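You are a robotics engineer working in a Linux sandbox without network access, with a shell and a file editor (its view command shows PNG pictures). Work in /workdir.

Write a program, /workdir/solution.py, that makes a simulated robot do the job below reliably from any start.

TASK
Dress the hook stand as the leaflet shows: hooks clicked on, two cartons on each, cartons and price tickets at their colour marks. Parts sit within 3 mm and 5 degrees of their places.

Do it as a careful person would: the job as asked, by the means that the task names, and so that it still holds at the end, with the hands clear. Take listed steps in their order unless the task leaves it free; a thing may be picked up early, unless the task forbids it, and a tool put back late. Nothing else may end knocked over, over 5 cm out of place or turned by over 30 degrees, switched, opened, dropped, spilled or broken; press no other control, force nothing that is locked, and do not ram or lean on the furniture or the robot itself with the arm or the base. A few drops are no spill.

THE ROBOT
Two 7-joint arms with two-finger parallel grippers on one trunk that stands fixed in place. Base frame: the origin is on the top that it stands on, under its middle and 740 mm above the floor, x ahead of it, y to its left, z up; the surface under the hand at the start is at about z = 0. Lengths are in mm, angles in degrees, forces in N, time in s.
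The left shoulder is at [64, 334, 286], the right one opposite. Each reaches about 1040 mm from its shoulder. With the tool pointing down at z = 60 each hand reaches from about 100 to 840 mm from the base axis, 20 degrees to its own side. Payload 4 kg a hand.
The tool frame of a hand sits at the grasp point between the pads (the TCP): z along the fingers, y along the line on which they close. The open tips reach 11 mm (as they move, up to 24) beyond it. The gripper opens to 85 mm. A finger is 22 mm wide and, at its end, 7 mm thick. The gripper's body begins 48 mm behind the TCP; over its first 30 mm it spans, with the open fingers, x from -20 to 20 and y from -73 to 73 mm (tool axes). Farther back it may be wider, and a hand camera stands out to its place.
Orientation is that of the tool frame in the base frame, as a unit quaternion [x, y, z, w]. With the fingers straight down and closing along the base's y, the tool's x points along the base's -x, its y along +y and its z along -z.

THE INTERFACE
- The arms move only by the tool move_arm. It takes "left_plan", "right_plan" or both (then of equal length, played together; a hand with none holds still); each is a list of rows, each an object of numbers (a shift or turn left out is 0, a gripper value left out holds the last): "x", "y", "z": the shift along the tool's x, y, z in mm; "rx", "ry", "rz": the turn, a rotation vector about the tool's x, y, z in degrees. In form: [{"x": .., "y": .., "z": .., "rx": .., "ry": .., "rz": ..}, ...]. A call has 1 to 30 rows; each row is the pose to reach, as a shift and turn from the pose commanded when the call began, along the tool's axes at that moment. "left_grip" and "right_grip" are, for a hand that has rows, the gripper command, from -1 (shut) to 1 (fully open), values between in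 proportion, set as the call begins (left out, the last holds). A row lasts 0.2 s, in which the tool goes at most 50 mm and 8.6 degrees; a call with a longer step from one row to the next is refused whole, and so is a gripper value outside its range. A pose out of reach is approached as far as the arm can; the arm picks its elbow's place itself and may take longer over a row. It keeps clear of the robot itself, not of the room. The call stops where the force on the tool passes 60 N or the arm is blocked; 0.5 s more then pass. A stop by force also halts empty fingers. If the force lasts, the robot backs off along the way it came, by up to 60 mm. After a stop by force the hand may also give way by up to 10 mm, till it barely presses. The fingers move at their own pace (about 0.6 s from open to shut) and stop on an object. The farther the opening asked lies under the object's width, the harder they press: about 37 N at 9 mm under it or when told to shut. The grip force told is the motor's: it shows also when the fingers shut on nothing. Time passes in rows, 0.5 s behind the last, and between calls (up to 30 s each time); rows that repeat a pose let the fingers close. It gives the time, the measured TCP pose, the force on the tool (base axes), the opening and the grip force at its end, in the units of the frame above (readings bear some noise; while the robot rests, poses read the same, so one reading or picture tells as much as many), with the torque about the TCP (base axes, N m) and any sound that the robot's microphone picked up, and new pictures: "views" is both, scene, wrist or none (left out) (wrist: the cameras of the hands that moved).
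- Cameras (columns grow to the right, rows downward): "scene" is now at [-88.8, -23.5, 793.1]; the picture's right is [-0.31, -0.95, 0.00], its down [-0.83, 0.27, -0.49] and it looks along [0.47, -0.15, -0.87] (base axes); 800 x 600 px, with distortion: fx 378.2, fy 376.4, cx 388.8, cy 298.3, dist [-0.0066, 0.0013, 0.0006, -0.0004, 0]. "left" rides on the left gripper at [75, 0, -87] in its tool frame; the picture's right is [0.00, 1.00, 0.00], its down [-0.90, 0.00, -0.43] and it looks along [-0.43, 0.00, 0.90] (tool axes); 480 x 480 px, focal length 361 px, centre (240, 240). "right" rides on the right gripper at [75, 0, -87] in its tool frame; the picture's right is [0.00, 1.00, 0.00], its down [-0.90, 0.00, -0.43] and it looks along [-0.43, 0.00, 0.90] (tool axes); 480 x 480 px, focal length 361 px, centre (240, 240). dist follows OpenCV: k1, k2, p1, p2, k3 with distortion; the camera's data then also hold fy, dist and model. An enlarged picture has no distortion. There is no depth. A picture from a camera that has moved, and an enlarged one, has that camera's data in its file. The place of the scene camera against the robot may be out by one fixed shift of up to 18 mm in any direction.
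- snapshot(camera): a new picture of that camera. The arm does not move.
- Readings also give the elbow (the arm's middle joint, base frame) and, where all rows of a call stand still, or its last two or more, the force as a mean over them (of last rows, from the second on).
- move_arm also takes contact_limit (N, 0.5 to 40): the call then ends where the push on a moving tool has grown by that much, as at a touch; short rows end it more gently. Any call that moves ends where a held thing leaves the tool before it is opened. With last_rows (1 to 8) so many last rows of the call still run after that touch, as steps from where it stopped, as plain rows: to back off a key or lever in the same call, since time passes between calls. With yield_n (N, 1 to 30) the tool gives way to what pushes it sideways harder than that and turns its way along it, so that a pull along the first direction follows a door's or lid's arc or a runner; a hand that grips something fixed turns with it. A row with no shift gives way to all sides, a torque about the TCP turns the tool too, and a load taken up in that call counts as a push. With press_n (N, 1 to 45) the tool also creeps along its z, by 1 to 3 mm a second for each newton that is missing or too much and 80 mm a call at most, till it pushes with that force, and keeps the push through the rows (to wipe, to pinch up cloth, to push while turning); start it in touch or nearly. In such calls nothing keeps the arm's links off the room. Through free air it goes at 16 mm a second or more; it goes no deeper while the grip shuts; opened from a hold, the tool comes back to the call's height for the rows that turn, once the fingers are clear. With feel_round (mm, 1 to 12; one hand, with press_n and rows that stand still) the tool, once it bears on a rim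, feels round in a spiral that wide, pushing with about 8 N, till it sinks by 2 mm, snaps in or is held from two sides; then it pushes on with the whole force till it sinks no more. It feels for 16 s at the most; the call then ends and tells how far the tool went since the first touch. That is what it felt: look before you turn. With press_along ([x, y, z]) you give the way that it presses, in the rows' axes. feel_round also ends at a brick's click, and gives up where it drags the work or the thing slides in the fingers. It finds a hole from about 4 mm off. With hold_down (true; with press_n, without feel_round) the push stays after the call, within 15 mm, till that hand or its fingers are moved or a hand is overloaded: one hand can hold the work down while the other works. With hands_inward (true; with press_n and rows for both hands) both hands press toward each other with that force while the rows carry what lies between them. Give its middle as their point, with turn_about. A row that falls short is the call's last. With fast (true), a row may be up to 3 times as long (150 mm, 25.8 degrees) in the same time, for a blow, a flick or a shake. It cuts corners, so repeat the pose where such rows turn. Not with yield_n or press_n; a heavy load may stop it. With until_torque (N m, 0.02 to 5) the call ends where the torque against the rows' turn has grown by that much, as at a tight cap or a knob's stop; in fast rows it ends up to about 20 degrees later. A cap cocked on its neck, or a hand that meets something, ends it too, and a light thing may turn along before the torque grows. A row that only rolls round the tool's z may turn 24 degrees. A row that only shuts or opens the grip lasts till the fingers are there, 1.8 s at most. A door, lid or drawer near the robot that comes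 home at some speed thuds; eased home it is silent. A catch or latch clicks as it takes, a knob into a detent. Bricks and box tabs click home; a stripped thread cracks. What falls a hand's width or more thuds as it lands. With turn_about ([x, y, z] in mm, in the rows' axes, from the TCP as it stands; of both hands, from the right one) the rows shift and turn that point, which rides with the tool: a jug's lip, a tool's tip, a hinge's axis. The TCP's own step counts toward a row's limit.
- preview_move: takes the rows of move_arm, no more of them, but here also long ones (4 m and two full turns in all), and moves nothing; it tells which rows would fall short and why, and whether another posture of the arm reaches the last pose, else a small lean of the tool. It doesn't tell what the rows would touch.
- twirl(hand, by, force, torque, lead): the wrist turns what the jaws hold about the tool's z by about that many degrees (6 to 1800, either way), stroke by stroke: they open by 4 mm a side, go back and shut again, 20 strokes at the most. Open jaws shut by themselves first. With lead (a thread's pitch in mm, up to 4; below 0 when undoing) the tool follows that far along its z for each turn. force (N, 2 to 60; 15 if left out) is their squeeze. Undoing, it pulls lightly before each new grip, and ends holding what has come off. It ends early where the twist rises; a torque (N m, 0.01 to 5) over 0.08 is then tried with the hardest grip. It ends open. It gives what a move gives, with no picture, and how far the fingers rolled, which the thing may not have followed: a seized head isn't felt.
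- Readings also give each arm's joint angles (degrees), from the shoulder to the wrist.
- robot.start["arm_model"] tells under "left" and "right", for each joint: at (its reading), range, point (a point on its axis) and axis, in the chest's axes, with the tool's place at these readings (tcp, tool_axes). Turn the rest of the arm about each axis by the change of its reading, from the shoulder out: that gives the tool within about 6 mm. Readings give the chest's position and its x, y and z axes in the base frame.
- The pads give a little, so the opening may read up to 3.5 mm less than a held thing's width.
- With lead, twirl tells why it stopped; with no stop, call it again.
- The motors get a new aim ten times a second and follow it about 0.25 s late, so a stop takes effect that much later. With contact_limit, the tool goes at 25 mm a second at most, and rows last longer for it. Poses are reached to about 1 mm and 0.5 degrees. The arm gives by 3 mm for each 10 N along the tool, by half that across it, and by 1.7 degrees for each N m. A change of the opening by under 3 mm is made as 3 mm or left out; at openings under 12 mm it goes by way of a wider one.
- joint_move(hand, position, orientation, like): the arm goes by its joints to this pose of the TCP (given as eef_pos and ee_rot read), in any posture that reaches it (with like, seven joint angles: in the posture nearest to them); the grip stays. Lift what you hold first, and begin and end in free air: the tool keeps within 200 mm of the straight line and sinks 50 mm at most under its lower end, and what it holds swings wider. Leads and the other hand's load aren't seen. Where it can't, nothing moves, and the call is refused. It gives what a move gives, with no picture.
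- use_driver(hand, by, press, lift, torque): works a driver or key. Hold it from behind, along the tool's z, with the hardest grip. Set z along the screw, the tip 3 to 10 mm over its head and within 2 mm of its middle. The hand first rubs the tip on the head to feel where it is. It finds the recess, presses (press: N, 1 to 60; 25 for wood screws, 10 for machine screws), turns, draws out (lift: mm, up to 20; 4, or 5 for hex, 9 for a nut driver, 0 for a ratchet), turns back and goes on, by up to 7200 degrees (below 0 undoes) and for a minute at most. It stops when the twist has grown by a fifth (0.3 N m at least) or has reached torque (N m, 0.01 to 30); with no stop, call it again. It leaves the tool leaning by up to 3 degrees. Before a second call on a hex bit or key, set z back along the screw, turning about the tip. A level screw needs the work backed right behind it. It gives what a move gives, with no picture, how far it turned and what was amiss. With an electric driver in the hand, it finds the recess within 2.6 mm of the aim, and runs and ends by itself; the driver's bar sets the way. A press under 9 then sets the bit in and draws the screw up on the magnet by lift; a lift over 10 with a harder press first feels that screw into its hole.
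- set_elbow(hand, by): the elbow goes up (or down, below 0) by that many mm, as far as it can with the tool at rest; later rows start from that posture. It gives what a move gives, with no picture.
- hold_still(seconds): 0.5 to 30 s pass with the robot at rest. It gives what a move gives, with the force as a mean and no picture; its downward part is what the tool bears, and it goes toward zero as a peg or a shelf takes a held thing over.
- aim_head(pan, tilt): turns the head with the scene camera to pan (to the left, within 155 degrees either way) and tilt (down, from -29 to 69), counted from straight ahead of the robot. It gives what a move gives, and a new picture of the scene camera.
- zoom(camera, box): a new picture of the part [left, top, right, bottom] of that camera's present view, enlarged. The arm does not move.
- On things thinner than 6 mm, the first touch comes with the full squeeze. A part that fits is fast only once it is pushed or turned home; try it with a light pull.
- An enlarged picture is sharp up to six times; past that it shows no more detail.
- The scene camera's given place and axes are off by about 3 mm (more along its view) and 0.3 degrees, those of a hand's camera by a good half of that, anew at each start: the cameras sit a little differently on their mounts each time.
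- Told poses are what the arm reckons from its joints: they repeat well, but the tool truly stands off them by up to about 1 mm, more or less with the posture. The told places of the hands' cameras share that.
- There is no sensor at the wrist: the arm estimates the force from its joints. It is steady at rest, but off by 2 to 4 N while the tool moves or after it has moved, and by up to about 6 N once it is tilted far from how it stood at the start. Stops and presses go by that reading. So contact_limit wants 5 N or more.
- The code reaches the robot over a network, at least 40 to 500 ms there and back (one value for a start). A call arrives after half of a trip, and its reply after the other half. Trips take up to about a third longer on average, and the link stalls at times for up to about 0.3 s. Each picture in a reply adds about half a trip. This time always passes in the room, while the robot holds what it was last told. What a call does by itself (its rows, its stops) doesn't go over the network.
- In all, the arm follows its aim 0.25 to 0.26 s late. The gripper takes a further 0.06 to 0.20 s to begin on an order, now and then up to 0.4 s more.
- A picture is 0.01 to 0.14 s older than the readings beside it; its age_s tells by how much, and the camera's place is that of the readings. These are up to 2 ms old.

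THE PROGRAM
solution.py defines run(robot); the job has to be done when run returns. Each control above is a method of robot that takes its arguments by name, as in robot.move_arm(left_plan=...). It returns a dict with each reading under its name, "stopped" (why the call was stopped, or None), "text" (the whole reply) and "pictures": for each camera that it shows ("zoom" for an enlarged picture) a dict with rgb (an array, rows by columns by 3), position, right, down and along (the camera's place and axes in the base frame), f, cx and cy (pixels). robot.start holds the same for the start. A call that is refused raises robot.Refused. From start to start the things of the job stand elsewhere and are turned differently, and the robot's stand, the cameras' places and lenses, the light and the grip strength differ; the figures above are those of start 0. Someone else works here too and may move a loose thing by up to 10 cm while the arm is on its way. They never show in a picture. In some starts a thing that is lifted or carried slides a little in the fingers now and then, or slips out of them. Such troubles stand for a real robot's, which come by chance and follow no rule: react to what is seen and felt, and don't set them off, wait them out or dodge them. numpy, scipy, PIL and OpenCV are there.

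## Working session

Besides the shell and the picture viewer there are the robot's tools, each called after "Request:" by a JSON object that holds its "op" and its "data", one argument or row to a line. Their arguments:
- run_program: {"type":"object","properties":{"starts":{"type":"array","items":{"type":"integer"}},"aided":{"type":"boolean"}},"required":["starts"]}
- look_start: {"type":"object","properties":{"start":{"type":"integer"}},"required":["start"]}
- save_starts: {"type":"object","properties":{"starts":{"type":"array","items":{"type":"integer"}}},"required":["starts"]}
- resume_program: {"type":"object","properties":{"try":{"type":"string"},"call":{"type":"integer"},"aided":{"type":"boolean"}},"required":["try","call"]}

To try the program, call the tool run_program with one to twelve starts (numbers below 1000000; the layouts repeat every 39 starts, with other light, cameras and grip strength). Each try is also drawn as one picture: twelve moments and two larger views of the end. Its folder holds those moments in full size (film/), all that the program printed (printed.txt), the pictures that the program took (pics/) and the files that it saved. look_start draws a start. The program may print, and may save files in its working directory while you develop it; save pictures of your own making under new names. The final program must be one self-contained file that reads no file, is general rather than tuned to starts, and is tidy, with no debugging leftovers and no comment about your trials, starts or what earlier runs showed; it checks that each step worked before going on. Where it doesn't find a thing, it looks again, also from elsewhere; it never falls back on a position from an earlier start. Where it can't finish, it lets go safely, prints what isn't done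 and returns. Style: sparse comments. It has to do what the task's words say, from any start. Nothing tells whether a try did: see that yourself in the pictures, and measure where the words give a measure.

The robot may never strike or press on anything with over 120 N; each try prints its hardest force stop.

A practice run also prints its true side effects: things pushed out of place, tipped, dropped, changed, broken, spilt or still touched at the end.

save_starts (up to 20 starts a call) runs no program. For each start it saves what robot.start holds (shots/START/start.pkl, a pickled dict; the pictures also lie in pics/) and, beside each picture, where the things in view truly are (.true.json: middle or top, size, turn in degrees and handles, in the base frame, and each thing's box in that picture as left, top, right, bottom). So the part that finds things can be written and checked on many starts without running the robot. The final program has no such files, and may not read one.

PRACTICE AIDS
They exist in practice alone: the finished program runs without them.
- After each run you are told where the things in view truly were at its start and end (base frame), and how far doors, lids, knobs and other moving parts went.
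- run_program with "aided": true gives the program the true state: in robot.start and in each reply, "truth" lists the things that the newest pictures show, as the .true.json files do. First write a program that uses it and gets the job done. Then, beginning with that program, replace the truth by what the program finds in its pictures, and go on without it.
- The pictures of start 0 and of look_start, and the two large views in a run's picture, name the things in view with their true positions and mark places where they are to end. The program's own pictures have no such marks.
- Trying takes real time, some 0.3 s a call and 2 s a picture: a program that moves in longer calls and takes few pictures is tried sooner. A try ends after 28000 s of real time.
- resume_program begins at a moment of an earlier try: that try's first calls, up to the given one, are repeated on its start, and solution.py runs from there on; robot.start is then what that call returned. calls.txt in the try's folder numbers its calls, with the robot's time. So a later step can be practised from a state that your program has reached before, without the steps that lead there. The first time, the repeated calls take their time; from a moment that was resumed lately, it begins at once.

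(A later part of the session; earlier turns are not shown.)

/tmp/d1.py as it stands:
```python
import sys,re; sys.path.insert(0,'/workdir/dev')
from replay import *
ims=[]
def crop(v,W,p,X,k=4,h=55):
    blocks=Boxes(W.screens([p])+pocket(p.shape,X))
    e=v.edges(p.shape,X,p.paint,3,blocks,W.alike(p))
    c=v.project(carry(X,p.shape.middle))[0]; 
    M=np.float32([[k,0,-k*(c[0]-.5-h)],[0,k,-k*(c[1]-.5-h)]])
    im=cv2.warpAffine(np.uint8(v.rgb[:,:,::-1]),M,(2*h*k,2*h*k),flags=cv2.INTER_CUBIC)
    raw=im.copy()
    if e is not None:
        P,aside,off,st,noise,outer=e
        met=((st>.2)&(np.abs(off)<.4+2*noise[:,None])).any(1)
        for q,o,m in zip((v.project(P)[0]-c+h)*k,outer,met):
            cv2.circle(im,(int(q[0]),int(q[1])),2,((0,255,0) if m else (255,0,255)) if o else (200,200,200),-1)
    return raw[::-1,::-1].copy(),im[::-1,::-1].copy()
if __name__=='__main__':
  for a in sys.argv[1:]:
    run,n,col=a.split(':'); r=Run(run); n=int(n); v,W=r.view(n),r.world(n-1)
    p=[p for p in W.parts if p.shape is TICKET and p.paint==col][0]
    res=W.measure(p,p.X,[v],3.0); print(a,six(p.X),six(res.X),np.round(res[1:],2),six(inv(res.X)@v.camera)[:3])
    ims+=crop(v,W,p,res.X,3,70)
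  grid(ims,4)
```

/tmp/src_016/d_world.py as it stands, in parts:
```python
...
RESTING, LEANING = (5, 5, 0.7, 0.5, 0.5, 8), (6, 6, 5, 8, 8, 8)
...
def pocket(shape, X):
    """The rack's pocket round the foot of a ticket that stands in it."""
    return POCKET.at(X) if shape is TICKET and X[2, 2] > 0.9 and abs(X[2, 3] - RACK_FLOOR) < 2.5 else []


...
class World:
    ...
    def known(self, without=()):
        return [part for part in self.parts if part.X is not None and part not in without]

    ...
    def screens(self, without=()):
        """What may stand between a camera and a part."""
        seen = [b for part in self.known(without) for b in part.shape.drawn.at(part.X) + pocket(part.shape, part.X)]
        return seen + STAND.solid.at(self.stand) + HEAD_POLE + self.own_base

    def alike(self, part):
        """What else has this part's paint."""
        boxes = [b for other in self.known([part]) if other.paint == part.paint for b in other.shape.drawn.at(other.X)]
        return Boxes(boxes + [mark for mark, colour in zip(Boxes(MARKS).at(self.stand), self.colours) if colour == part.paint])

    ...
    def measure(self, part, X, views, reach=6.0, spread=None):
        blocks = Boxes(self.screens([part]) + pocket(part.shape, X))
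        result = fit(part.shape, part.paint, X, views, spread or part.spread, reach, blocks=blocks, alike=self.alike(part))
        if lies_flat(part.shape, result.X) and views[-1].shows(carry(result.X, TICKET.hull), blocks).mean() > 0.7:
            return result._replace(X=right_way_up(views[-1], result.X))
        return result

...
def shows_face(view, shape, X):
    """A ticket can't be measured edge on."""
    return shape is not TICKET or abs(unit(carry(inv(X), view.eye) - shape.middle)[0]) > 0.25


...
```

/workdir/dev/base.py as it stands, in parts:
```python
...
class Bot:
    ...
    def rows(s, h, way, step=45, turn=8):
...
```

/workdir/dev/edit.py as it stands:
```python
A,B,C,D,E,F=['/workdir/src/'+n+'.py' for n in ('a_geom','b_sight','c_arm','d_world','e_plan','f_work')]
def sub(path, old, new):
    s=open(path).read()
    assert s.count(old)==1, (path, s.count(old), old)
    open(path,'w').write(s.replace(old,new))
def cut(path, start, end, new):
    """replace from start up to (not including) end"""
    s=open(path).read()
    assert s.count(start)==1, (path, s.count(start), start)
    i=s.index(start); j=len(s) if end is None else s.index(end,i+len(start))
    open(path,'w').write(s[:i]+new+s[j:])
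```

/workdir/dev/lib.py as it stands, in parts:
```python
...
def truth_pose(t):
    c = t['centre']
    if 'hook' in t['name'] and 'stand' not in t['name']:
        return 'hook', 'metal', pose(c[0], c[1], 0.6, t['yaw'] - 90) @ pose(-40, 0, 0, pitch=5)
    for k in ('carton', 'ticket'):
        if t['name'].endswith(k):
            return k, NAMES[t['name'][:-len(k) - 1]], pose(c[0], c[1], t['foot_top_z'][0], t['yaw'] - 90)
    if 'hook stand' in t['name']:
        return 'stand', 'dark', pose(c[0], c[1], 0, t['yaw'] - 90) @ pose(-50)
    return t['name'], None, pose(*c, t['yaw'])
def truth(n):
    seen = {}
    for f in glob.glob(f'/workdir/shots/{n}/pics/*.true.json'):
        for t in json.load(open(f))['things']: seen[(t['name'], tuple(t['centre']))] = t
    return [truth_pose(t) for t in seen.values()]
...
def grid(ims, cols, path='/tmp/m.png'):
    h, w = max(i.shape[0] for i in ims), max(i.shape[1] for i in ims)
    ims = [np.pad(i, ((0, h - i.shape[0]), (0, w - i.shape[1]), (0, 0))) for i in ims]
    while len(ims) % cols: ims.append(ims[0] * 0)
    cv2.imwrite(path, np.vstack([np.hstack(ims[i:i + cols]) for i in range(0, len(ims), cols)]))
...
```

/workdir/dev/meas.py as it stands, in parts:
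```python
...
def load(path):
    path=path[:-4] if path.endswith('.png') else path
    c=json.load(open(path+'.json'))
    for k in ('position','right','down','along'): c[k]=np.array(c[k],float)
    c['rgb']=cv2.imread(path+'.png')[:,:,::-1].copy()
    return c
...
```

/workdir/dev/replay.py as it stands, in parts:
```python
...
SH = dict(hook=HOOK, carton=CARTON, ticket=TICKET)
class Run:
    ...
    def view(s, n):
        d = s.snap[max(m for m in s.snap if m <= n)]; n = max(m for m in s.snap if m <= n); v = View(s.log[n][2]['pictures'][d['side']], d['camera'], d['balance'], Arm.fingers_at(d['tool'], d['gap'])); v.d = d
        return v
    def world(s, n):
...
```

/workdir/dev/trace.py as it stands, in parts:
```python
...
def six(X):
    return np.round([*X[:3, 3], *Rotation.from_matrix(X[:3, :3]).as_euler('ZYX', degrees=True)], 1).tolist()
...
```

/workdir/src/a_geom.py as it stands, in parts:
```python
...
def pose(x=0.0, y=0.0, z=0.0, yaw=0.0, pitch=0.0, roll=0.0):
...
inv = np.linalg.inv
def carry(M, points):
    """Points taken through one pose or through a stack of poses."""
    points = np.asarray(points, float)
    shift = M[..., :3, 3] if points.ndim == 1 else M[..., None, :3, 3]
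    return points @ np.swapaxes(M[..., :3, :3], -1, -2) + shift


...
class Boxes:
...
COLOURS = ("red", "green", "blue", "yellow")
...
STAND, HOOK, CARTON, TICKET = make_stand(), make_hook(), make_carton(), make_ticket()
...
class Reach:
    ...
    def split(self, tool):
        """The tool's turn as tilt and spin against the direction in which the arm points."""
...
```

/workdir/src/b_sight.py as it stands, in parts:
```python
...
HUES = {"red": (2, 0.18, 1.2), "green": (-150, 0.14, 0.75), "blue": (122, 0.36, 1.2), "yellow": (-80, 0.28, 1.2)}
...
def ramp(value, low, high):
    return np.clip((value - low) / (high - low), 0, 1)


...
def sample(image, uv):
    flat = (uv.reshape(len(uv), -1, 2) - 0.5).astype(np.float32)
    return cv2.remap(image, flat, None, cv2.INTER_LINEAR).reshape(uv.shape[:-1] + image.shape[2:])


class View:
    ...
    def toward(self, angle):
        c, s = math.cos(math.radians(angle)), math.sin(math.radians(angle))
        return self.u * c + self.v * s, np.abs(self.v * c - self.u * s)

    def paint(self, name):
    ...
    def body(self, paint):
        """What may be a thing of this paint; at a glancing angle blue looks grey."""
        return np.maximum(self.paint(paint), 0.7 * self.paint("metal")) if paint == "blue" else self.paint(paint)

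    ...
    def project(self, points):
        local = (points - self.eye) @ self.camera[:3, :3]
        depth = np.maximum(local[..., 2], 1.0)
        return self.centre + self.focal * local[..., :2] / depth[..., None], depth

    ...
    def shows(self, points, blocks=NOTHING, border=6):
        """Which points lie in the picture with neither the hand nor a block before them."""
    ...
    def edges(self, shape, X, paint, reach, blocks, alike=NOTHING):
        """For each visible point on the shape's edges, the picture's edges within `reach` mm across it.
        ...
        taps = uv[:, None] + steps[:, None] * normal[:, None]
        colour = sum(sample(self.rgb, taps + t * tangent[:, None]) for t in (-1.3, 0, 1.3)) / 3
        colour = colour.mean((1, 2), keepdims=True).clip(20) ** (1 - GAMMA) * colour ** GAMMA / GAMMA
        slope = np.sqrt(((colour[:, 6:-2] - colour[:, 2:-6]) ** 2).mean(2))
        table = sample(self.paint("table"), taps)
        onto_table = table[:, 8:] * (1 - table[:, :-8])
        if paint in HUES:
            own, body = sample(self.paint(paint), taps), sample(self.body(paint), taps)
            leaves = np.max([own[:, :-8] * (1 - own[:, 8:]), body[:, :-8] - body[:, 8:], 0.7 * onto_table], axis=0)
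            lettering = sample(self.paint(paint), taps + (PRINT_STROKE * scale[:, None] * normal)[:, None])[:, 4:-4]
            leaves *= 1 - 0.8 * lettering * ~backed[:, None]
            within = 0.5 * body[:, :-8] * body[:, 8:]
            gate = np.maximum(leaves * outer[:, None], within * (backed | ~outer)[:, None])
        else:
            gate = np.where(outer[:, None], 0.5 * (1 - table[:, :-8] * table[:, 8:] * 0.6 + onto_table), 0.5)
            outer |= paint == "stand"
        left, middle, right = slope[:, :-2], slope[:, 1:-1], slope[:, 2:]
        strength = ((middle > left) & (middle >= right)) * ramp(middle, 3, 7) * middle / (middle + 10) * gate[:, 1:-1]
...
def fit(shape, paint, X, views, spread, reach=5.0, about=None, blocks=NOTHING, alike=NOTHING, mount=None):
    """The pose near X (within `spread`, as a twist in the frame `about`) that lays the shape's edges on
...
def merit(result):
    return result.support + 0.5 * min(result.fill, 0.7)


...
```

View /tmp/m.png

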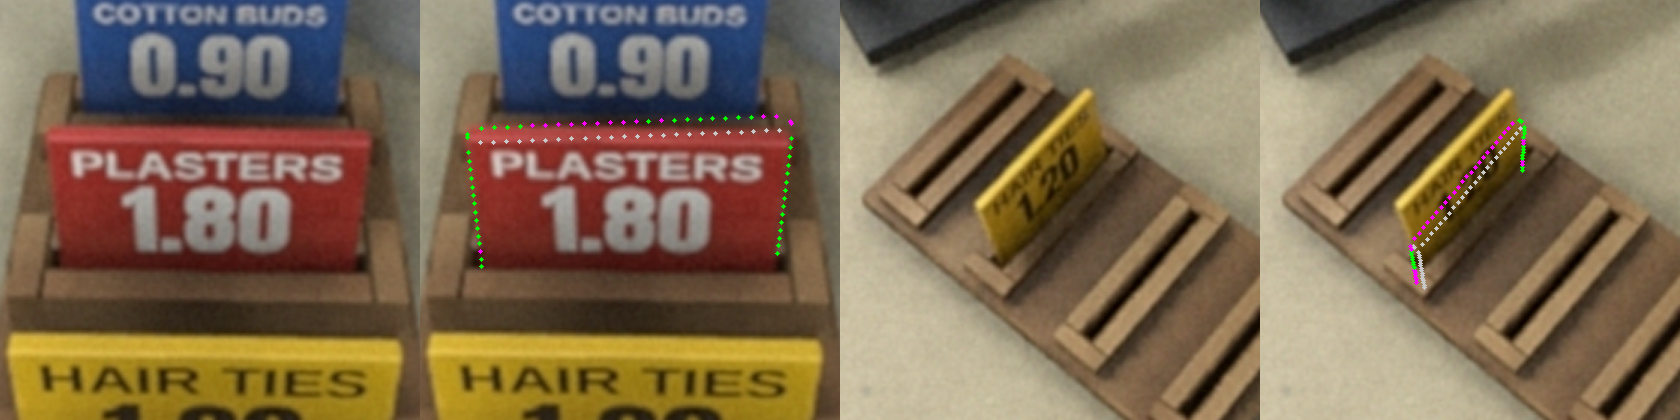

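```bash
cd /workdir && cat > /tmp/d2.py <<'E'
import sys,re; sys.path.insert(0,'/workdir/dev'); sys.path.insert(0,'/tmp')
from d1 import *
ims=[]
for a in ['016_start7:184:red','016_start5:243:yellow','016_start5:251:yellow','016_start5:255:yellow']:
    run,n,col=a.split(':'); r=Run(run); n=int(n); v,W=r.view(n),r.world(min(n-1,242))
    p=[p for p in W.parts if p.shape is TICKET and p.paint==col][0]
    blocks=Boxes(W.screens([p])+pocket(p.shape,p.X))
    best=None
    for lean in (0,8,-8):
      for reach in (3,7):
        res=fit(TICKET,col,p.X@pose(z=4,pitch=lean)@pose(z=-4),[v],(2,3,.7,.5,6,3),reach,about=p.X@pose(z=4),blocks=blocks,alike=W.alike(p))
        print(a,lean,reach,six(res.X),np.round(res[1:],2))
        if best is None or merit(res)>merit(best): best=res
    ims+=crop(v,W,p,best.X,3,60)
grid(ims,4)
E
python3 /tmp/d2.py
```

```text
016_start7:184:red 0 3 [127.7, -2.9, 7.8, 38.7, -2.0, 0.0] [ 0.74 58.    0.61]
016_start7:184:red 0 7 [127.5, -3.1, 7.9, 39.0, -1.4, -0.0] [ 0.78 58.    0.6 ]
016_start7:184:red 8 3 [126.6, -4.2, 7.3, 35.4, 2.0, -0.1] [ 0.68 56.    0.54]
016_start7:184:red 8 7 [127.2, -3.3, 8.1, 38.9, -0.6, -0.1] [ 0.76 58.    0.59]
016_start7:184:red -8 3 [128.1, -2.7, 7.6, 38.7, -3.2, 0.1] [ 0.76 58.    0.65]
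016_start7:184:red -8 7 [127.9, -2.7, 7.7, 38.8, -2.6, 0.1] [ 0.76 58.    0.63]
016_start5:243:yellow 0 3 [134.7, -135.1, 6.8, 21.8, 3.1, 0.0] [ 0.37 59.    0.94]
016_start5:243:yellow 0 7 [137.9, -137.5, 6.9, 21.9, 5.7, 0.2] [ 0.46 56.    1.  ]
016_start5:243:yellow 8 3 [137.2, -138.5, 6.8, 23.4, 7.8, 0.2] [ 0.43 56.    1.  ]
016_start5:243:yellow 8 7 [137.0, -139.9, 7.2, 19.6, 16.0, -0.0] [ 0.93 56.    1.  ]
016_start5:243:yellow -8 3 [137.3, -134.6, 6.9, 18.9, -8.7, 0.1] [ 0.27 41.    1.  ]
016_start5:243:yellow -8 7 [134.8, -134.5, 6.8, 21.9, 1.1, 0.1] [ 0.31 61.    0.94]
016_start5:251:yellow 0 3 [137.7, -144.0, 7.2, 21.7, 2.2, 0.3] [ 0.36 56.    0.75]
016_start5:251:yellow 0 7 [138.4, -139.1, 6.6, 18.7, 11.2, 0.1] [ 0.64 56.    1.  ]
016_start5:251:yellow 8 3 [138.2, -139.1, 6.7, 18.7, 11.4, 0.1] [ 0.61 56.    1.  ]
016_start5:251:yellow 8 7 [138.1, -139.2, 6.7, 18.9, 11.8, 0.1] [ 0.61 56.    1.  ]
016_start5:251:yellow -8 3 [138.3, -143.4, 7.1, 21.5, 0.9, 0.4] [ 0.32 56.    0.76]
016_start5:251:yellow -8 7 [138.6, -138.9, 6.6, 18.7, 10.7, -0.0] [ 0.59 56.    1.  ]
016_start5:255:yellow 0 3 [136.6, -135.8, 6.9, 20.6, 3.4, 0.1] [ 0.12 26.    1.  ]
016_start5:255:yellow 0 7 [140.0, -138.7, 7.0, 19.8, 9.7, 0.1] [ 0.9 40.   1. ]
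016_start5:255:yellow 8 3 [139.8, -138.8, 6.9, 19.9, 10.0, 0.3] [ 0.9 41.   1. ]
016_start5:255:yellow 8 7 [136.1, -140.6, 7.2, 19.6, 16.5, -0.0] [ 0.95 56.    1.  ]
016_start5:255:yellow -8 3 [139.1, -140.6, 7.0, 19.9, -3.2, 0.1] [ 0.46 50.    0.98]
016_start5:255:yellow -8 7 [137.3, -135.5, 6.9, 19.4, -3.1, 0.0] [ 0.5 50.   1. ]
```

View /tmp/m.png

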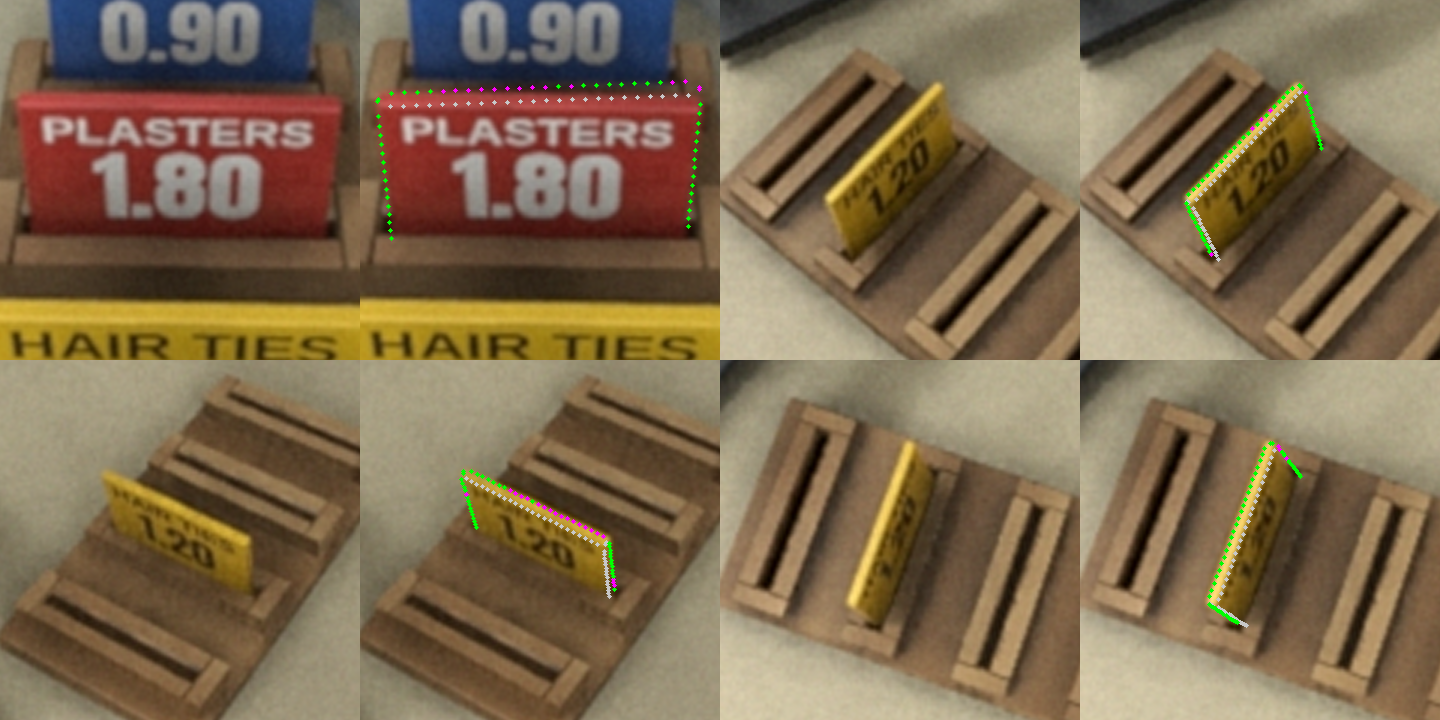

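```bash
cd /workdir && sed -n '/red ticket/,/yellow ticket/p' runs/016_start5/trace.txt | grep -v "stand \|line up\|travel" | cut -c1-170 | head -50; python3 dev/cr.py 016_start5:195:137,-138,30 016_start5:199:137,-138,30 016_start5:207:137,-138,30 016_start5:208:137,-138,30 016_start5:212:137,-138,30 016_start5:213:137,-138,30 016_start5:232:137,-138,30 016_start5:236:137,-138,30 2>&1 | tail -3; cat dev/cr.py
```

```text
[194  583.3] ===== red ticket
[194  583.3] take red [104.6, -151.5, 7.3, 20.4, -0.2, -0.1] worth 22.5 lean [0.0, 22.5, 180.0] 72 2 None
[195  588.8]   glimpsed 176 blue [69.3, -163.5, 6.8, 19.9, 0.2, 0.2] [ 1.   56.    0.79]
[195  588.8]   part [103.6, -150.9, 7.0, 20.1, -0.2, -0.1] [ 1.   58.    0.68] 1.3
[197  595.8]   gap 50.0 40.8 [1.2 0.4]
[199  599.5]   load False [-1.9, -0.5, 0.5, 0.1, 0.9, 0.5] [ 0.87 77.    0.76] 1
[200  603.3]   load True [0.0, -0.0, 0.1, 0.0, -0.2, 0.0] [ 0.84 61.    0.74] 1
[202  608.9]   ! stopped in row 3 (right hand): the force on the tool changed by as much as was asked; the commanded pose now lies on the row's line, as far along as t []
[202  608.9]   slot 0.0 7.7 [-0.3 -0.3  1. ]
[204  612.1]   slot -0.9 -0.7 [-1.  -0.3  1.5]
[206  616.6]   examine red ticket [-0.2, -0.3, 2.0, 0.1, -1.2, -0.1] [ 0.9  58.    0.61] 1
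[206  616.6]   off [-0.6 -0.3  2. ] 1.2
[206  616.6] ===== green ticket
[206  616.6] take green [173.6, -125.3, 8.1, 18.8, -0.4, 0.6] worth 2.0 lean [90.0, 8.0, 180.0] 25 2 [180.0, 60.0, 0.0, -0.1, 0.0, 0.0]
[207  621.2]   glimpsed 176 blue [70.5, -163.7, 7.7, 19.7, -0.1, -0.0] [ 0.95 56.    0.73]
[207  621.2]   part [171.8, -126.0, 8.0, 19.0, -0.3, 0.7] [ 0.89 56.    0.68] 2.0
[210  630.7]   gap 2.8 35.9 [3.3 0.2]
[212  634.2]   load False [0.8, -0.3, 1.1, 0.8, 0.4, -0.2] [ 0.84 68.    1.  ] 2
[213  636.6]   load False [0.1, -1.3, -0.7, 0.1, -0.1, -0.8] [ 0.79 68.    1.  ] 6
[218  646.5] take green [180.0, 60.8, -0.2, -1.0, 0.0, -0.1] worth 24.0 lean [0.0, 30.0, 180.0] 72 2 None
[219  650.3]   part [179.6, 61.3, -1.1, -0.9, 0.5, -0.0] [ 1.  88.   0.8] 1.2
[221  657.2]   gap 50.0 40.9 [1.  0.4]
[223  660.8]   load False [-1.3, -0.8, 0.1, -0.2, 0.1, 0.0] [ 0.87 77.    0.74] 1
[224  664.7]   load True [0.0, -0.0, 0.0, -0.0, -0.0, -0.0] [ 0.89 62.    0.76] 1
[226  669.8]   slot 0.0 -0.1 [-1.4 -0.5  3.4]
[228  674.0]   examine green ticket [0.4, 0.3, -0.6, 0.2, -0.5, -0.1] [ 0.95 56.    0.74] 1
[228  674.0]   off [ 0.3  0.3 -0.6] 0.5
[228  674.0] ===== blue ticket
[229  681.3]   glimpsed 176 blue [73.4, -163.7, 7.8, 18.4, -0.1, 0.0] [ 0.98 53.    0.69]
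[229  681.3] hunt [260.  60.  20.] 15
[231  689.8]   found 176 blue [73.2, -163.5, 7.6, 19.2, -0.1, 0.0] [ 0.86 85.    0.63]
[231  689.8] hunt [  60. -180.   20.] 16
[231  689.8] take blue [73.2, -163.5, 7.6, 19.2, -0.1, 0.0] worth 24.0 lean [0.0, 30.0, 180.0] 72 2 None
[232  693.3]   part [71.2, -162.4, 6.6, 19.9, 0.1, 0.1] [ 1.  56.   0.8] 2.7
[234  700.4]   gap 50.0 40.5 [1.2 0.4]
[236  704.0]   load False [-0.5, -0.9, -0.1, -0.3, 0.1, -0.1] [ 0.92 77.    0.88] 1
[238  709.4]   load True [-0.0, -0.0, 0.0, -0.0, -0.0, 0.0] [ 0.95 62.    0.89] 1
[240  714.5]   slot 0.0 -0.1 [-1.9  0.5  2.6]
[242  718.8]   examine blue ticket [0.2, -0.0, -0.7, 0.0, -0.3, -0.1] [ 0.98 56.    0.85] 1
[242  718.8]   off [ 0.1 -0.  -0.7] 0.3
[242  718.8] ===== yellow ticket
[281  830.2]   examine red ticket [0.2, 0.3, -1.0, 0.6, -0.0, 0.2] [  0.73 112.     0.54] 10
[281  830.2]   off [ 0.2  0.3 -1. ] 0.6
[281  830.2]   examine green ticket [0.2, 0.3, -1.6, 0.0, -0.5, -0.0] [ 0.63 99.    0.64] 10
[281  830.2]   off [ 0.1  0.3 -1.6] 0.5
[281  830.2]   examine blue ticket [-0.6, -0.2, -0.8, 0.1, 1.1, -0.0] [ 0.74 99.    0.76] 10
[281  830.2]   off [-0.2 -0.2 -0.8] 1.1
[281  830.2]   examine yellow ticket [-0.3, 0.1, -1.0, 0.1, 0.1, 0.2] [  0.78 112.     0.76] 10
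"""cr.py run:n:x,y,z[:k] ... crops round a point"""
import sys; sys.path.insert(0,'/workdir/dev')
from replay import *
ims=[];R={}
for a in sys.argv[1:]:
    run,n,p,*k=a.split(':'); n=int(n); p=np.array(eval(p),float); k=float(k[0]) if k else 3
    r=R.setdefault(run,None) or Run(run); R[run]=r
    im=r.show(n,k); v=r.view(n); c=(480-v.project(p)[0])*k; S=im.shape[0]
    x,y=np.clip(c-(240,240),0,S-480).astype(int); im=im[y:y+480,x:x+480].copy(); cv2.putText(im,run[4:]+' '+str(n),(5,20),0,.7,(255,255,255),2); ims.append(im)
grid(ims,4)
```

View /tmp/m.png

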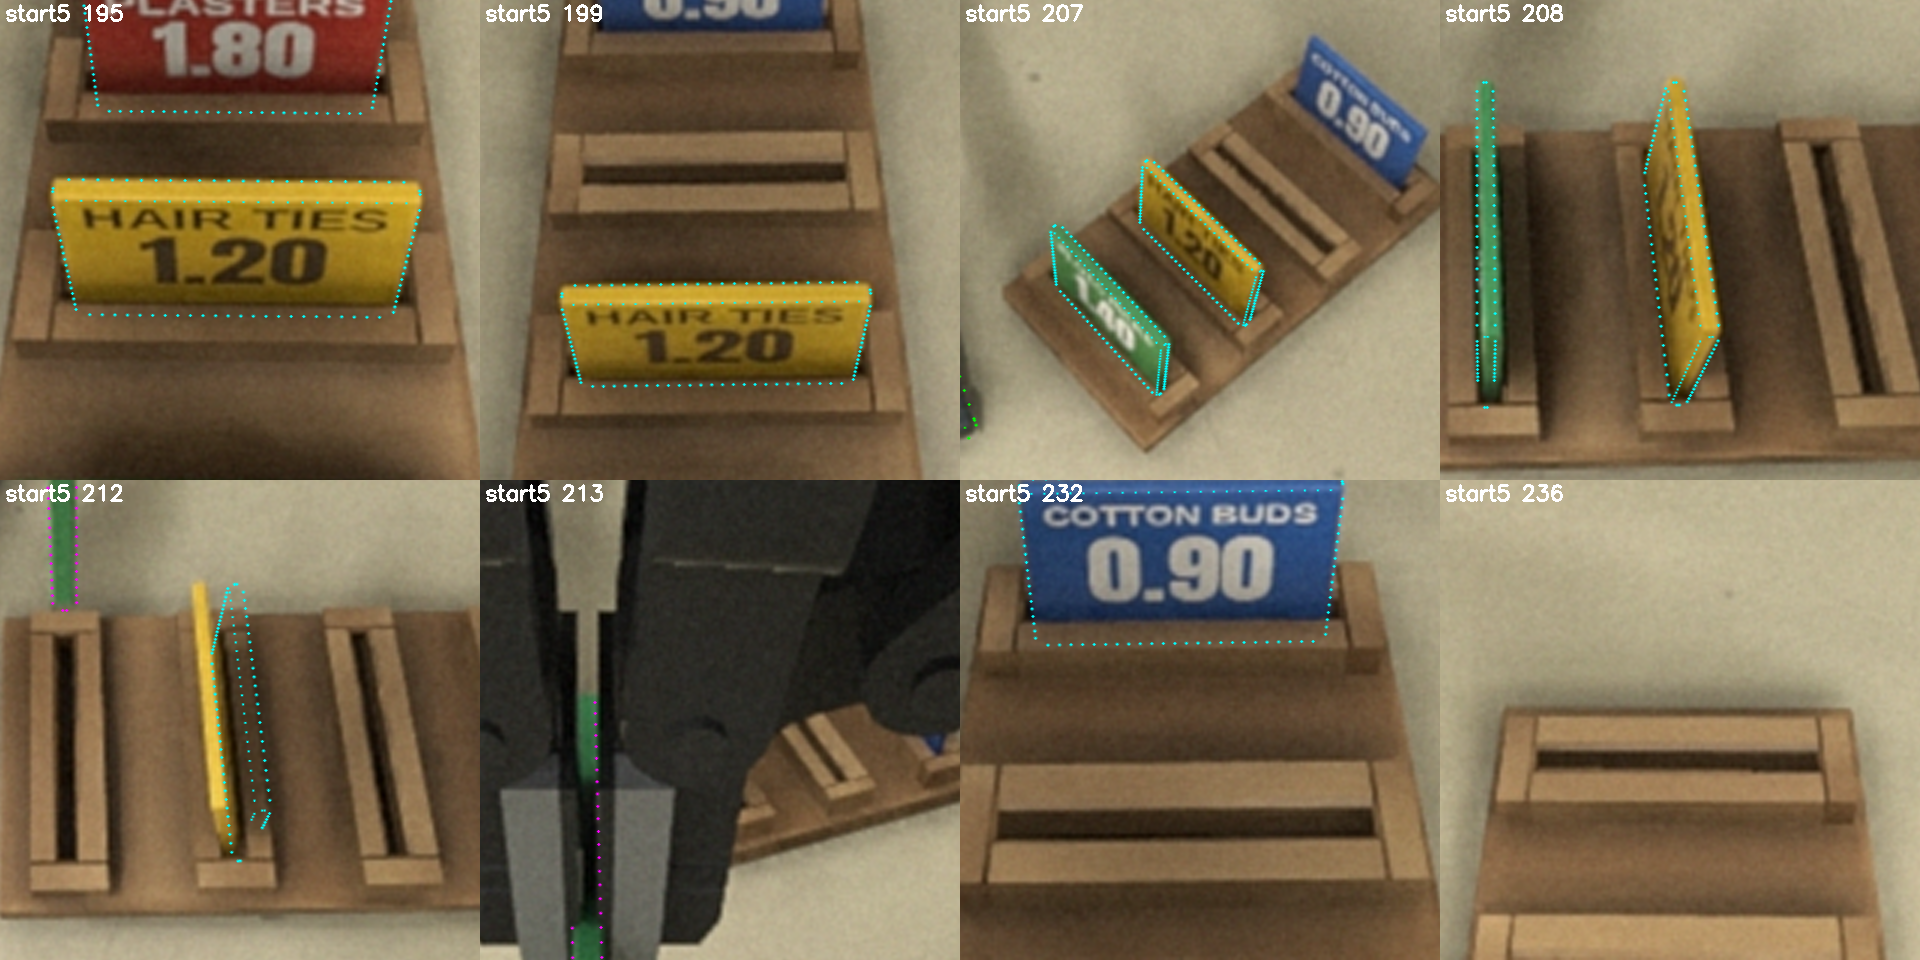

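```bash
cd /workdir && cat > /tmp/d3.py <<'E'
import sys,re; sys.path.insert(0,'/workdir/dev'); sys.path.insert(0,'/tmp')
from d1 import *
r=Run('016_start7'); v,W=r.view(184),r.world(183)
p=[p for p in W.parts if p.shape is TICKET and p.paint=='red'][0]
X=pose(127.3,-3.6,7,35)
blocks=Boxes(W.screens([p])+pocket(p.shape,X))
P,aside,off,st,noise,outer=v.edges(TICKET,X,'red',3,blocks,W.alike(p))
L=carry(inv(X),P)
for i in range(len(P)):
    if L[i,2]>37.5 and i%3==0: print(L[i].round(1),outer[i],off[i,:3].round(1),st[i,:3].round(2))
i=[i for i in range(len(P)) if L[i,2]>37.5 and outer[i]][18]
uv=v.project(P[i]+np.outer(np.arange(-5,8,.5),aside[i]))[0]
for s,c,a,b,red,t in zip(np.arange(-5,8,.5),sample(v.rgb,uv),sample(v.u,uv),sample(v.v,uv),sample(v.paint('red'),uv),sample(v.paint('table'),uv)): print(s,c.round(),round(a,2),round(b,2),round(red,2),round(t,2))
print([ (t['name'],t['foot_top_z']) for f in glob.glob('/workdir/shots/7/pics/*.true.json') for t in json.load(open(f))['things'] if 'ticket' in t['name']])
E
python3 /tmp/d3.py
```

```text
[ -0.2 -25.   38. ] True [-0.1  2.3 -3.8] [0.67 0.54 0.  ]
[ 0.2 25.  38. ] True [-0.1  2.6 -3.6] [0.59 0.38 0.  ]
[ -1.5 -19.   38. ] True [-0.1  1.8 -3.7] [0.48 0.28 0.  ]
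[ -1.5 -13.   38. ] True [-0.1 -3.8 -3.1] [0. 0. 0.]
[-1.5 -7.  38. ] True [-0.2 -3.8 -3.1] [0.03 0.   0.  ]
[-1.5 -1.  38. ] True [ 2.  -3.8 -3.1] [0.07 0.   0.  ]
[-1.5  5.  38. ] True [ 2.4 -3.8 -3.3] [0.01 0.   0.  ]
[-1.5 11.  38. ] True [ 1.7 -3.8 -3.3] [0.42 0.   0.  ]
[-1.5 17.  38. ] True [ 1.7 -0.3 -3.1] [0.45 0.09 0.  ]
[-1.5 23.  38. ] True [-0.1 -3.5 -3.1] [0.44 0.   0.  ]
[  1.5 -19.   38. ] False [ 0.3 -2.1  1.5] [0.4  0.12 0.04]
[  1.5 -13.   38. ] False [-2.1  0.1  1.9] [0.42 0.41 0.02]
[ 1.5 -7.  38. ] False [-2.   0.2  2.2] [0.39 0.37 0.11]
[ 1.5 -1.  38. ] False [ 0.3 -2.   1.7] [0.41 0.41 0.17]
[ 1.5  5.  38. ] False [-2.   0.3  2.6] [0.43 0.41 0.23]
[ 1.5 11.  38. ] False [-1.9  0.3 -3. ] [0.42 0.37 0.  ]
[ 1.5 17.  38. ] False [ 0.5 -2.  -3. ] [0.36 0.35 0.  ]
[ 1.5 23.  38. ] False [ 0.5 -0.5  2.1] [0.4  0.37 0.23]
-5.0 [151. 114. 110.] 0.25 0.1 0.43 0.0
-4.5 [158. 119. 114.] 0.26 0.1 0.47 0.0
-4.0 [150.  99.  93.] 0.38 0.08 0.85 0.0
-3.5 [133.  62.  55.] 0.65 0.05 1.0 0.0
-3.0 [138.  51.  43.] 0.85 0.03 1.0 0.0
-2.5 [162.  64.  60.] 0.86 0.06 1.0 0.0
-2.0 [182.  79.  75.] 0.81 0.09 1.0 0.0
-1.5 [178.  73.  70.] 0.82 0.09 1.0 0.0
-1.0 [168.  69.  66.] 0.81 0.08 1.0 0.0
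-0.5 [147.  65.  58.] 0.76 0.04 1.0 0.0
0.0 [105.  51.  42.] 0.66 -0.0 1.0 0.0
0.5 [70. 40. 32.] 0.51 -0.02 1.0 0.0
1.0 [54. 38. 32.] 0.3 0.03 0.63 0.0
1.5 [45. 39. 40.] 0.12 0.19 0.12 0.0
2.0 [35. 36. 47.] -0.04 0.38 0.0 0.0
2.5 [28. 34. 54.] -0.2 0.53 0.0 0.0
3.0 [25. 37. 61.] -0.32 0.61 0.0 0.0
3.5 [23. 35. 60.] -0.38 0.63 0.0 0.0
4.0 [23. 36. 61.] -0.38 0.61 0.0 0.0
4.5 [28. 38. 63.] -0.3 0.56 0.0 0.0
5.0 [35. 44. 65.] -0.21 0.45 0.0 0.0
5.5 [53. 60. 74.] -0.13 0.33 0.0 0.0
6.0 [76. 80. 89.] -0.07 0.24 0.0 0.0
6.5 [93. 94. 99.] -0.04 0.19 0.0 0.0
7.0 [102. 103. 106.] -0.04 0.16 0.0 0.0
7.5 [106. 107. 109.] -0.03 0.15 0.0 0.0
[('plaster ticket', [8.0, 46.0]), ('floss ticket', [8.0, 46.0]), ('bud ticket', [8.0, 46.0]), ('hair tie ticket', [8.0, 46.0]), ('plaster ticket', [8.0, 46.0]), ('floss ticket', [8.0, 46.0]), ('bud ticket', [8.0, 46.0]), ('hair tie ticket', [8.0, 46.0]), ('plaster ticket', [8.0, 46.0]), ('floss ticket', [8.0, 46.0]), ('bud ticket', [8.0, 46.0]), ('hair tie ticket', [8.0, 46.0])]
```

```bash
cd /workdir && cat > /tmp/d4.py <<'E'
import sys,re; sys.path.insert(0,'/workdir/dev')
from replay import *
import lib
rng=np.random.default_rng(0); rows=[]
for run in ['015_start0','015_start1','015_start5','016_start2','016_start4','016_start7','016_start8']:
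    r=Run(run); T=[t for t in truth(int(run.split('start')[1])) if t[0] in('carton','ticket')]
    for n in sorted(r.snap)[::2]:
        W=r.world(n); v=None
        for p in W.known([W.load]):
            if p.on_stand is not None or p.shape is HOOK: continue
            t=[X for k,c,X in T if SH[k] is p.shape and c==p.paint and np.linalg.norm(X[:3,3]-p.X[:3,3])<6]
            if not t: continue
            v=v or r.view(n); X=t[0]; d=np.linalg.norm(p.middle-v.eye)
            if d>400 or v.shows(carry(X,p.shape.hull)).mean()<.9 or not shows_face(v,p.shape,X): continue
            X0=X@pose(*rng.uniform(-2,2,2),0,rng.uniform(-3,3))
            res=W.measure(p,X0,[v],3.0,RESTING)
            if res.seen<40: continue
            e=min((six(inv(X@tw)@res.X) for tw in p.shape.twins),key=lambda e:abs(e[3]))
            rows.append((p.shape is TICKET,COLOURS.index(p.paint),res.support,abs(e[3]),np.hypot(e[0],e[1]),res.X[2,3]-X[2,3]))
R=np.array(rows)
for k in (0,1):
    for c in range(4):
        m=(R[:,0]==k)&(R[:,1]==c); print('ticket' if k else 'carton',COLOURS[c],m.sum(),'sup',np.percentile(R[m,2],[2,10,50]).round(2),'yaw',np.percentile(R[m,3],[50,90,100]).round(1),'xy',np.percentile(R[m,4],[50,90,100]).round(1),'z',np.percentile(R[m,5],[10,50,90]).round(1))
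E
python3 /tmp/d4.py; python3 - <<'E'
import sys; sys.path.insert(0,'/workdir/dev')
from edit import *
sub(B,'''            leaves = np.max([own[:, :-8] * (1 - own[:, 8:]), body[:, :-8] - body[:, 8:], 0.7 * onto_table], axis=0)
''','''            tint = sample(self.toward(HUES[paint][0])[0], taps).clip(0.01)
            fades = np.maximum(1 - own[:, 8:], ramp(tint[:, 8:] / tint[:, :-8], 0.75, 0.45))
            leaves = np.max([own[:, :-8] * fades, body[:, :-8] - body[:, 8:], 0.7 * onto_table], axis=0)
''')
E
python3 /tmp/d4.py
```

```text
carton red 8 sup [0.96 0.96 0.99] yaw [0.3 0.6 0.6] xy [1.4 2.2 2.4] z [-0.8 -0.6 -0.5]
carton green 9 sup [0.86 0.93 0.97] yaw [0.2 0.2 0.2] xy [1.1 1.5 1.6] z [-0.6 -0.4 -0.4]
carton blue 16 sup [0.75 0.87 1.  ] yaw [0.4 0.6 0.6] xy [1.7 2.6 2.8] z [-0.9 -0.6 -0.3]
carton yellow 21 sup [0.8  0.87 0.98] yaw [0.4 0.6 0.8] xy [1.8 2.4 2.6] z [-0.8 -0.5 -0.3]
ticket red 15 sup [0.71 0.76 0.93] yaw [0.3 1.1 4.3] xy [1.5 2.9 3.9] z [-0.5 -0.2  0.1]
ticket green 29 sup [0.48 0.71 0.96] yaw [0.7 1.5 8.9] xy [1.3 3.  6.3] z [-0.6 -0.3 -0.1]
ticket blue 14 sup [0.87 0.92 0.98] yaw [0.4 1.  1.2] xy [1.5 2.2 3.8] z [-1.  -0.7 -0.3]
ticket yellow 23 sup [0.63 0.72 0.89] yaw [0.4 1.4 2.1] xy [1.3 3.3 3.9] z [-0.6 -0.4 -0. ]
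carton red 8 sup [0.97 0.97 1.  ] yaw [0.4 0.5 0.6] xy [1.4 2.3 2.4] z [-0.8 -0.7 -0.5]
carton green 9 sup [0.86 0.93 0.99] yaw [0.2 0.2 0.3] xy [1.1 1.5 1.6] z [-0.6 -0.5 -0.4]
carton blue 16 sup [0.76 0.87 1.  ] yaw [0.4 0.6 0.6] xy [1.7 2.6 2.8] z [-0.9 -0.6 -0.3]
carton yellow 21 sup [0.8  0.86 0.98] yaw [0.3 0.6 0.8] xy [1.8 2.5 2.7] z [-0.9 -0.5 -0.4]
ticket red 15 sup [0.7  0.76 0.93] yaw [0.4 1.  1.2] xy [1.4 2.7 3. ] z [-0.5 -0.3  0.1]
ticket green 29 sup [0.49 0.79 0.96] yaw [0.7 2.8 9.2] xy [1.2 2.9 6.5] z [-0.6 -0.4 -0.1]
ticket blue 14 sup [0.87 0.92 0.98] yaw [0.4 1.  1.2] xy [1.5 2.2 3.7] z [-1.  -0.7 -0.3]
ticket yellow 23 sup [0.75 0.85 0.98] yaw [0.4 1.9 8. ] xy [1.8 3.2 3.6] z [-0.7 -0.4 -0.1]
```

```bash
cd /workdir && sed -i 's|^            rows.append((p.shape is TICKET|            if abs(e[3])>1.8 or res.support<.72: print(f"{run}:{n}:{p.paint}",e,np.round(res[1:],2),six(inv(X)@v.camera)[:3]); ims+=crop(v,W,p,res.X,3,50)[1:]\n&|; s|^rng=|sys.path.insert(0,"/tmp"); from d1 import crop; ims=[]\nrng=|' /tmp/d4.py && echo 'grid(ims[:15],5)' >> /tmp/d4.py && python3 /tmp/d4.py | head -20
```

```text
015_start1:40:yellow [2.6, -0.9, 0.5, 8.0, -0.1, -0.2] [ 0.84 45.    0.73] [215.1, 34.3, 213.5]
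015_start5:85:green [5.4, -3.7, -0.1, -9.2, 0.1, -0.1] [ 0.23 44.    0.44] [134.0, -190.0, 276.4]
016_start2:139:red [0.3, 2.7, 0.2, 0.7, 0.0, -0.0] [ 0.7  40.    0.64] [333.6, 22.7, 195.6]
016_start4:102:red [-0.3, 1.3, 0.1, -0.0, -0.0, -0.2] [ 0.7  50.    0.53] [262.1, 86.5, 281.0]
016_start4:133:green [-0.6, -0.0, -0.3, 2.7, -0.0, 0.0] [ 0.75 56.    0.57] [274.2, -67.3, 273.1]
016_start7:40:green [0.1, -1.2, -0.5, 2.8, -0.1, -0.4] [ 1.   55.    0.74] [174.2, -163.2, 218.8]
016_start7:121:green [0.1, -2.8, -0.1, 0.0, 0.1, -0.0] [ 0.69 61.    0.68] [125.2, -285.3, 261.8]
016_start7:125:green [-0.0, -1.7, -0.6, -2.8, -0.1, 0.5] [ 0.96 54.    0.69] [148.9, 128.8, 180.8]
016_start7:259:yellow [1.8, -2.7, -0.7, 2.0, 0.1, -0.6] [ 1. 54.  1.] [246.1, -122.9, 152.3]
016_start7:265:yellow [2.1, -2.9, -0.9, 2.3, 0.1, -0.6] [ 1. 54.  1.] [235.0, -115.4, 162.7]
016_start8:69:green [0.8, -0.1, -0.5, 2.7, -0.1, -0.4] [ 1.   56.    0.73] [169.2, -143.0, 278.5]
016_start8:116:green [0.7, -0.2, -0.5, 3.0, -0.1, -0.3] [ 0.96 56.    0.77] [217.3, -145.7, 261.0]
016_start8:162:green [0.3, -0.5, -0.7, 3.1, -0.1, -0.6] [ 0.98 54.    0.79] [226.9, -146.1, 191.4]
carton red 8 sup [0.97 0.97 1.  ] yaw [0.4 0.5 0.6] xy [1.4 2.3 2.4] z [-0.8 -0.7 -0.5]
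carton green 9 sup [0.86 0.93 0.99] yaw [0.2 0.2 0.3] xy [1.1 1.5 1.6] z [-0.6 -0.5 -0.4]
carton blue 16 sup [0.76 0.87 1.  ] yaw [0.4 0.6 0.6] xy [1.7 2.6 2.8] z [-0.9 -0.6 -0.3]
carton yellow 21 sup [0.8  0.86 0.98] yaw [0.3 0.6 0.8] xy [1.8 2.5 2.7] z [-0.9 -0.5 -0.4]
ticket red 15 sup [0.7  0.76 0.93] yaw [0.4 1.  1.2] xy [1.4 2.7 3. ] z [-0.5 -0.3  0.1]
ticket green 29 sup [0.49 0.79 0.96] yaw [0.7 2.8 9.2] xy [1.2 2.9 6.5] z [-0.6 -0.4 -0.1]
ticket blue 14 sup [0.87 0.92 0.98] yaw [0.4 1.  1.2] xy [1.5 2.2 3.7] z [-1.  -0.7 -0.3]
```

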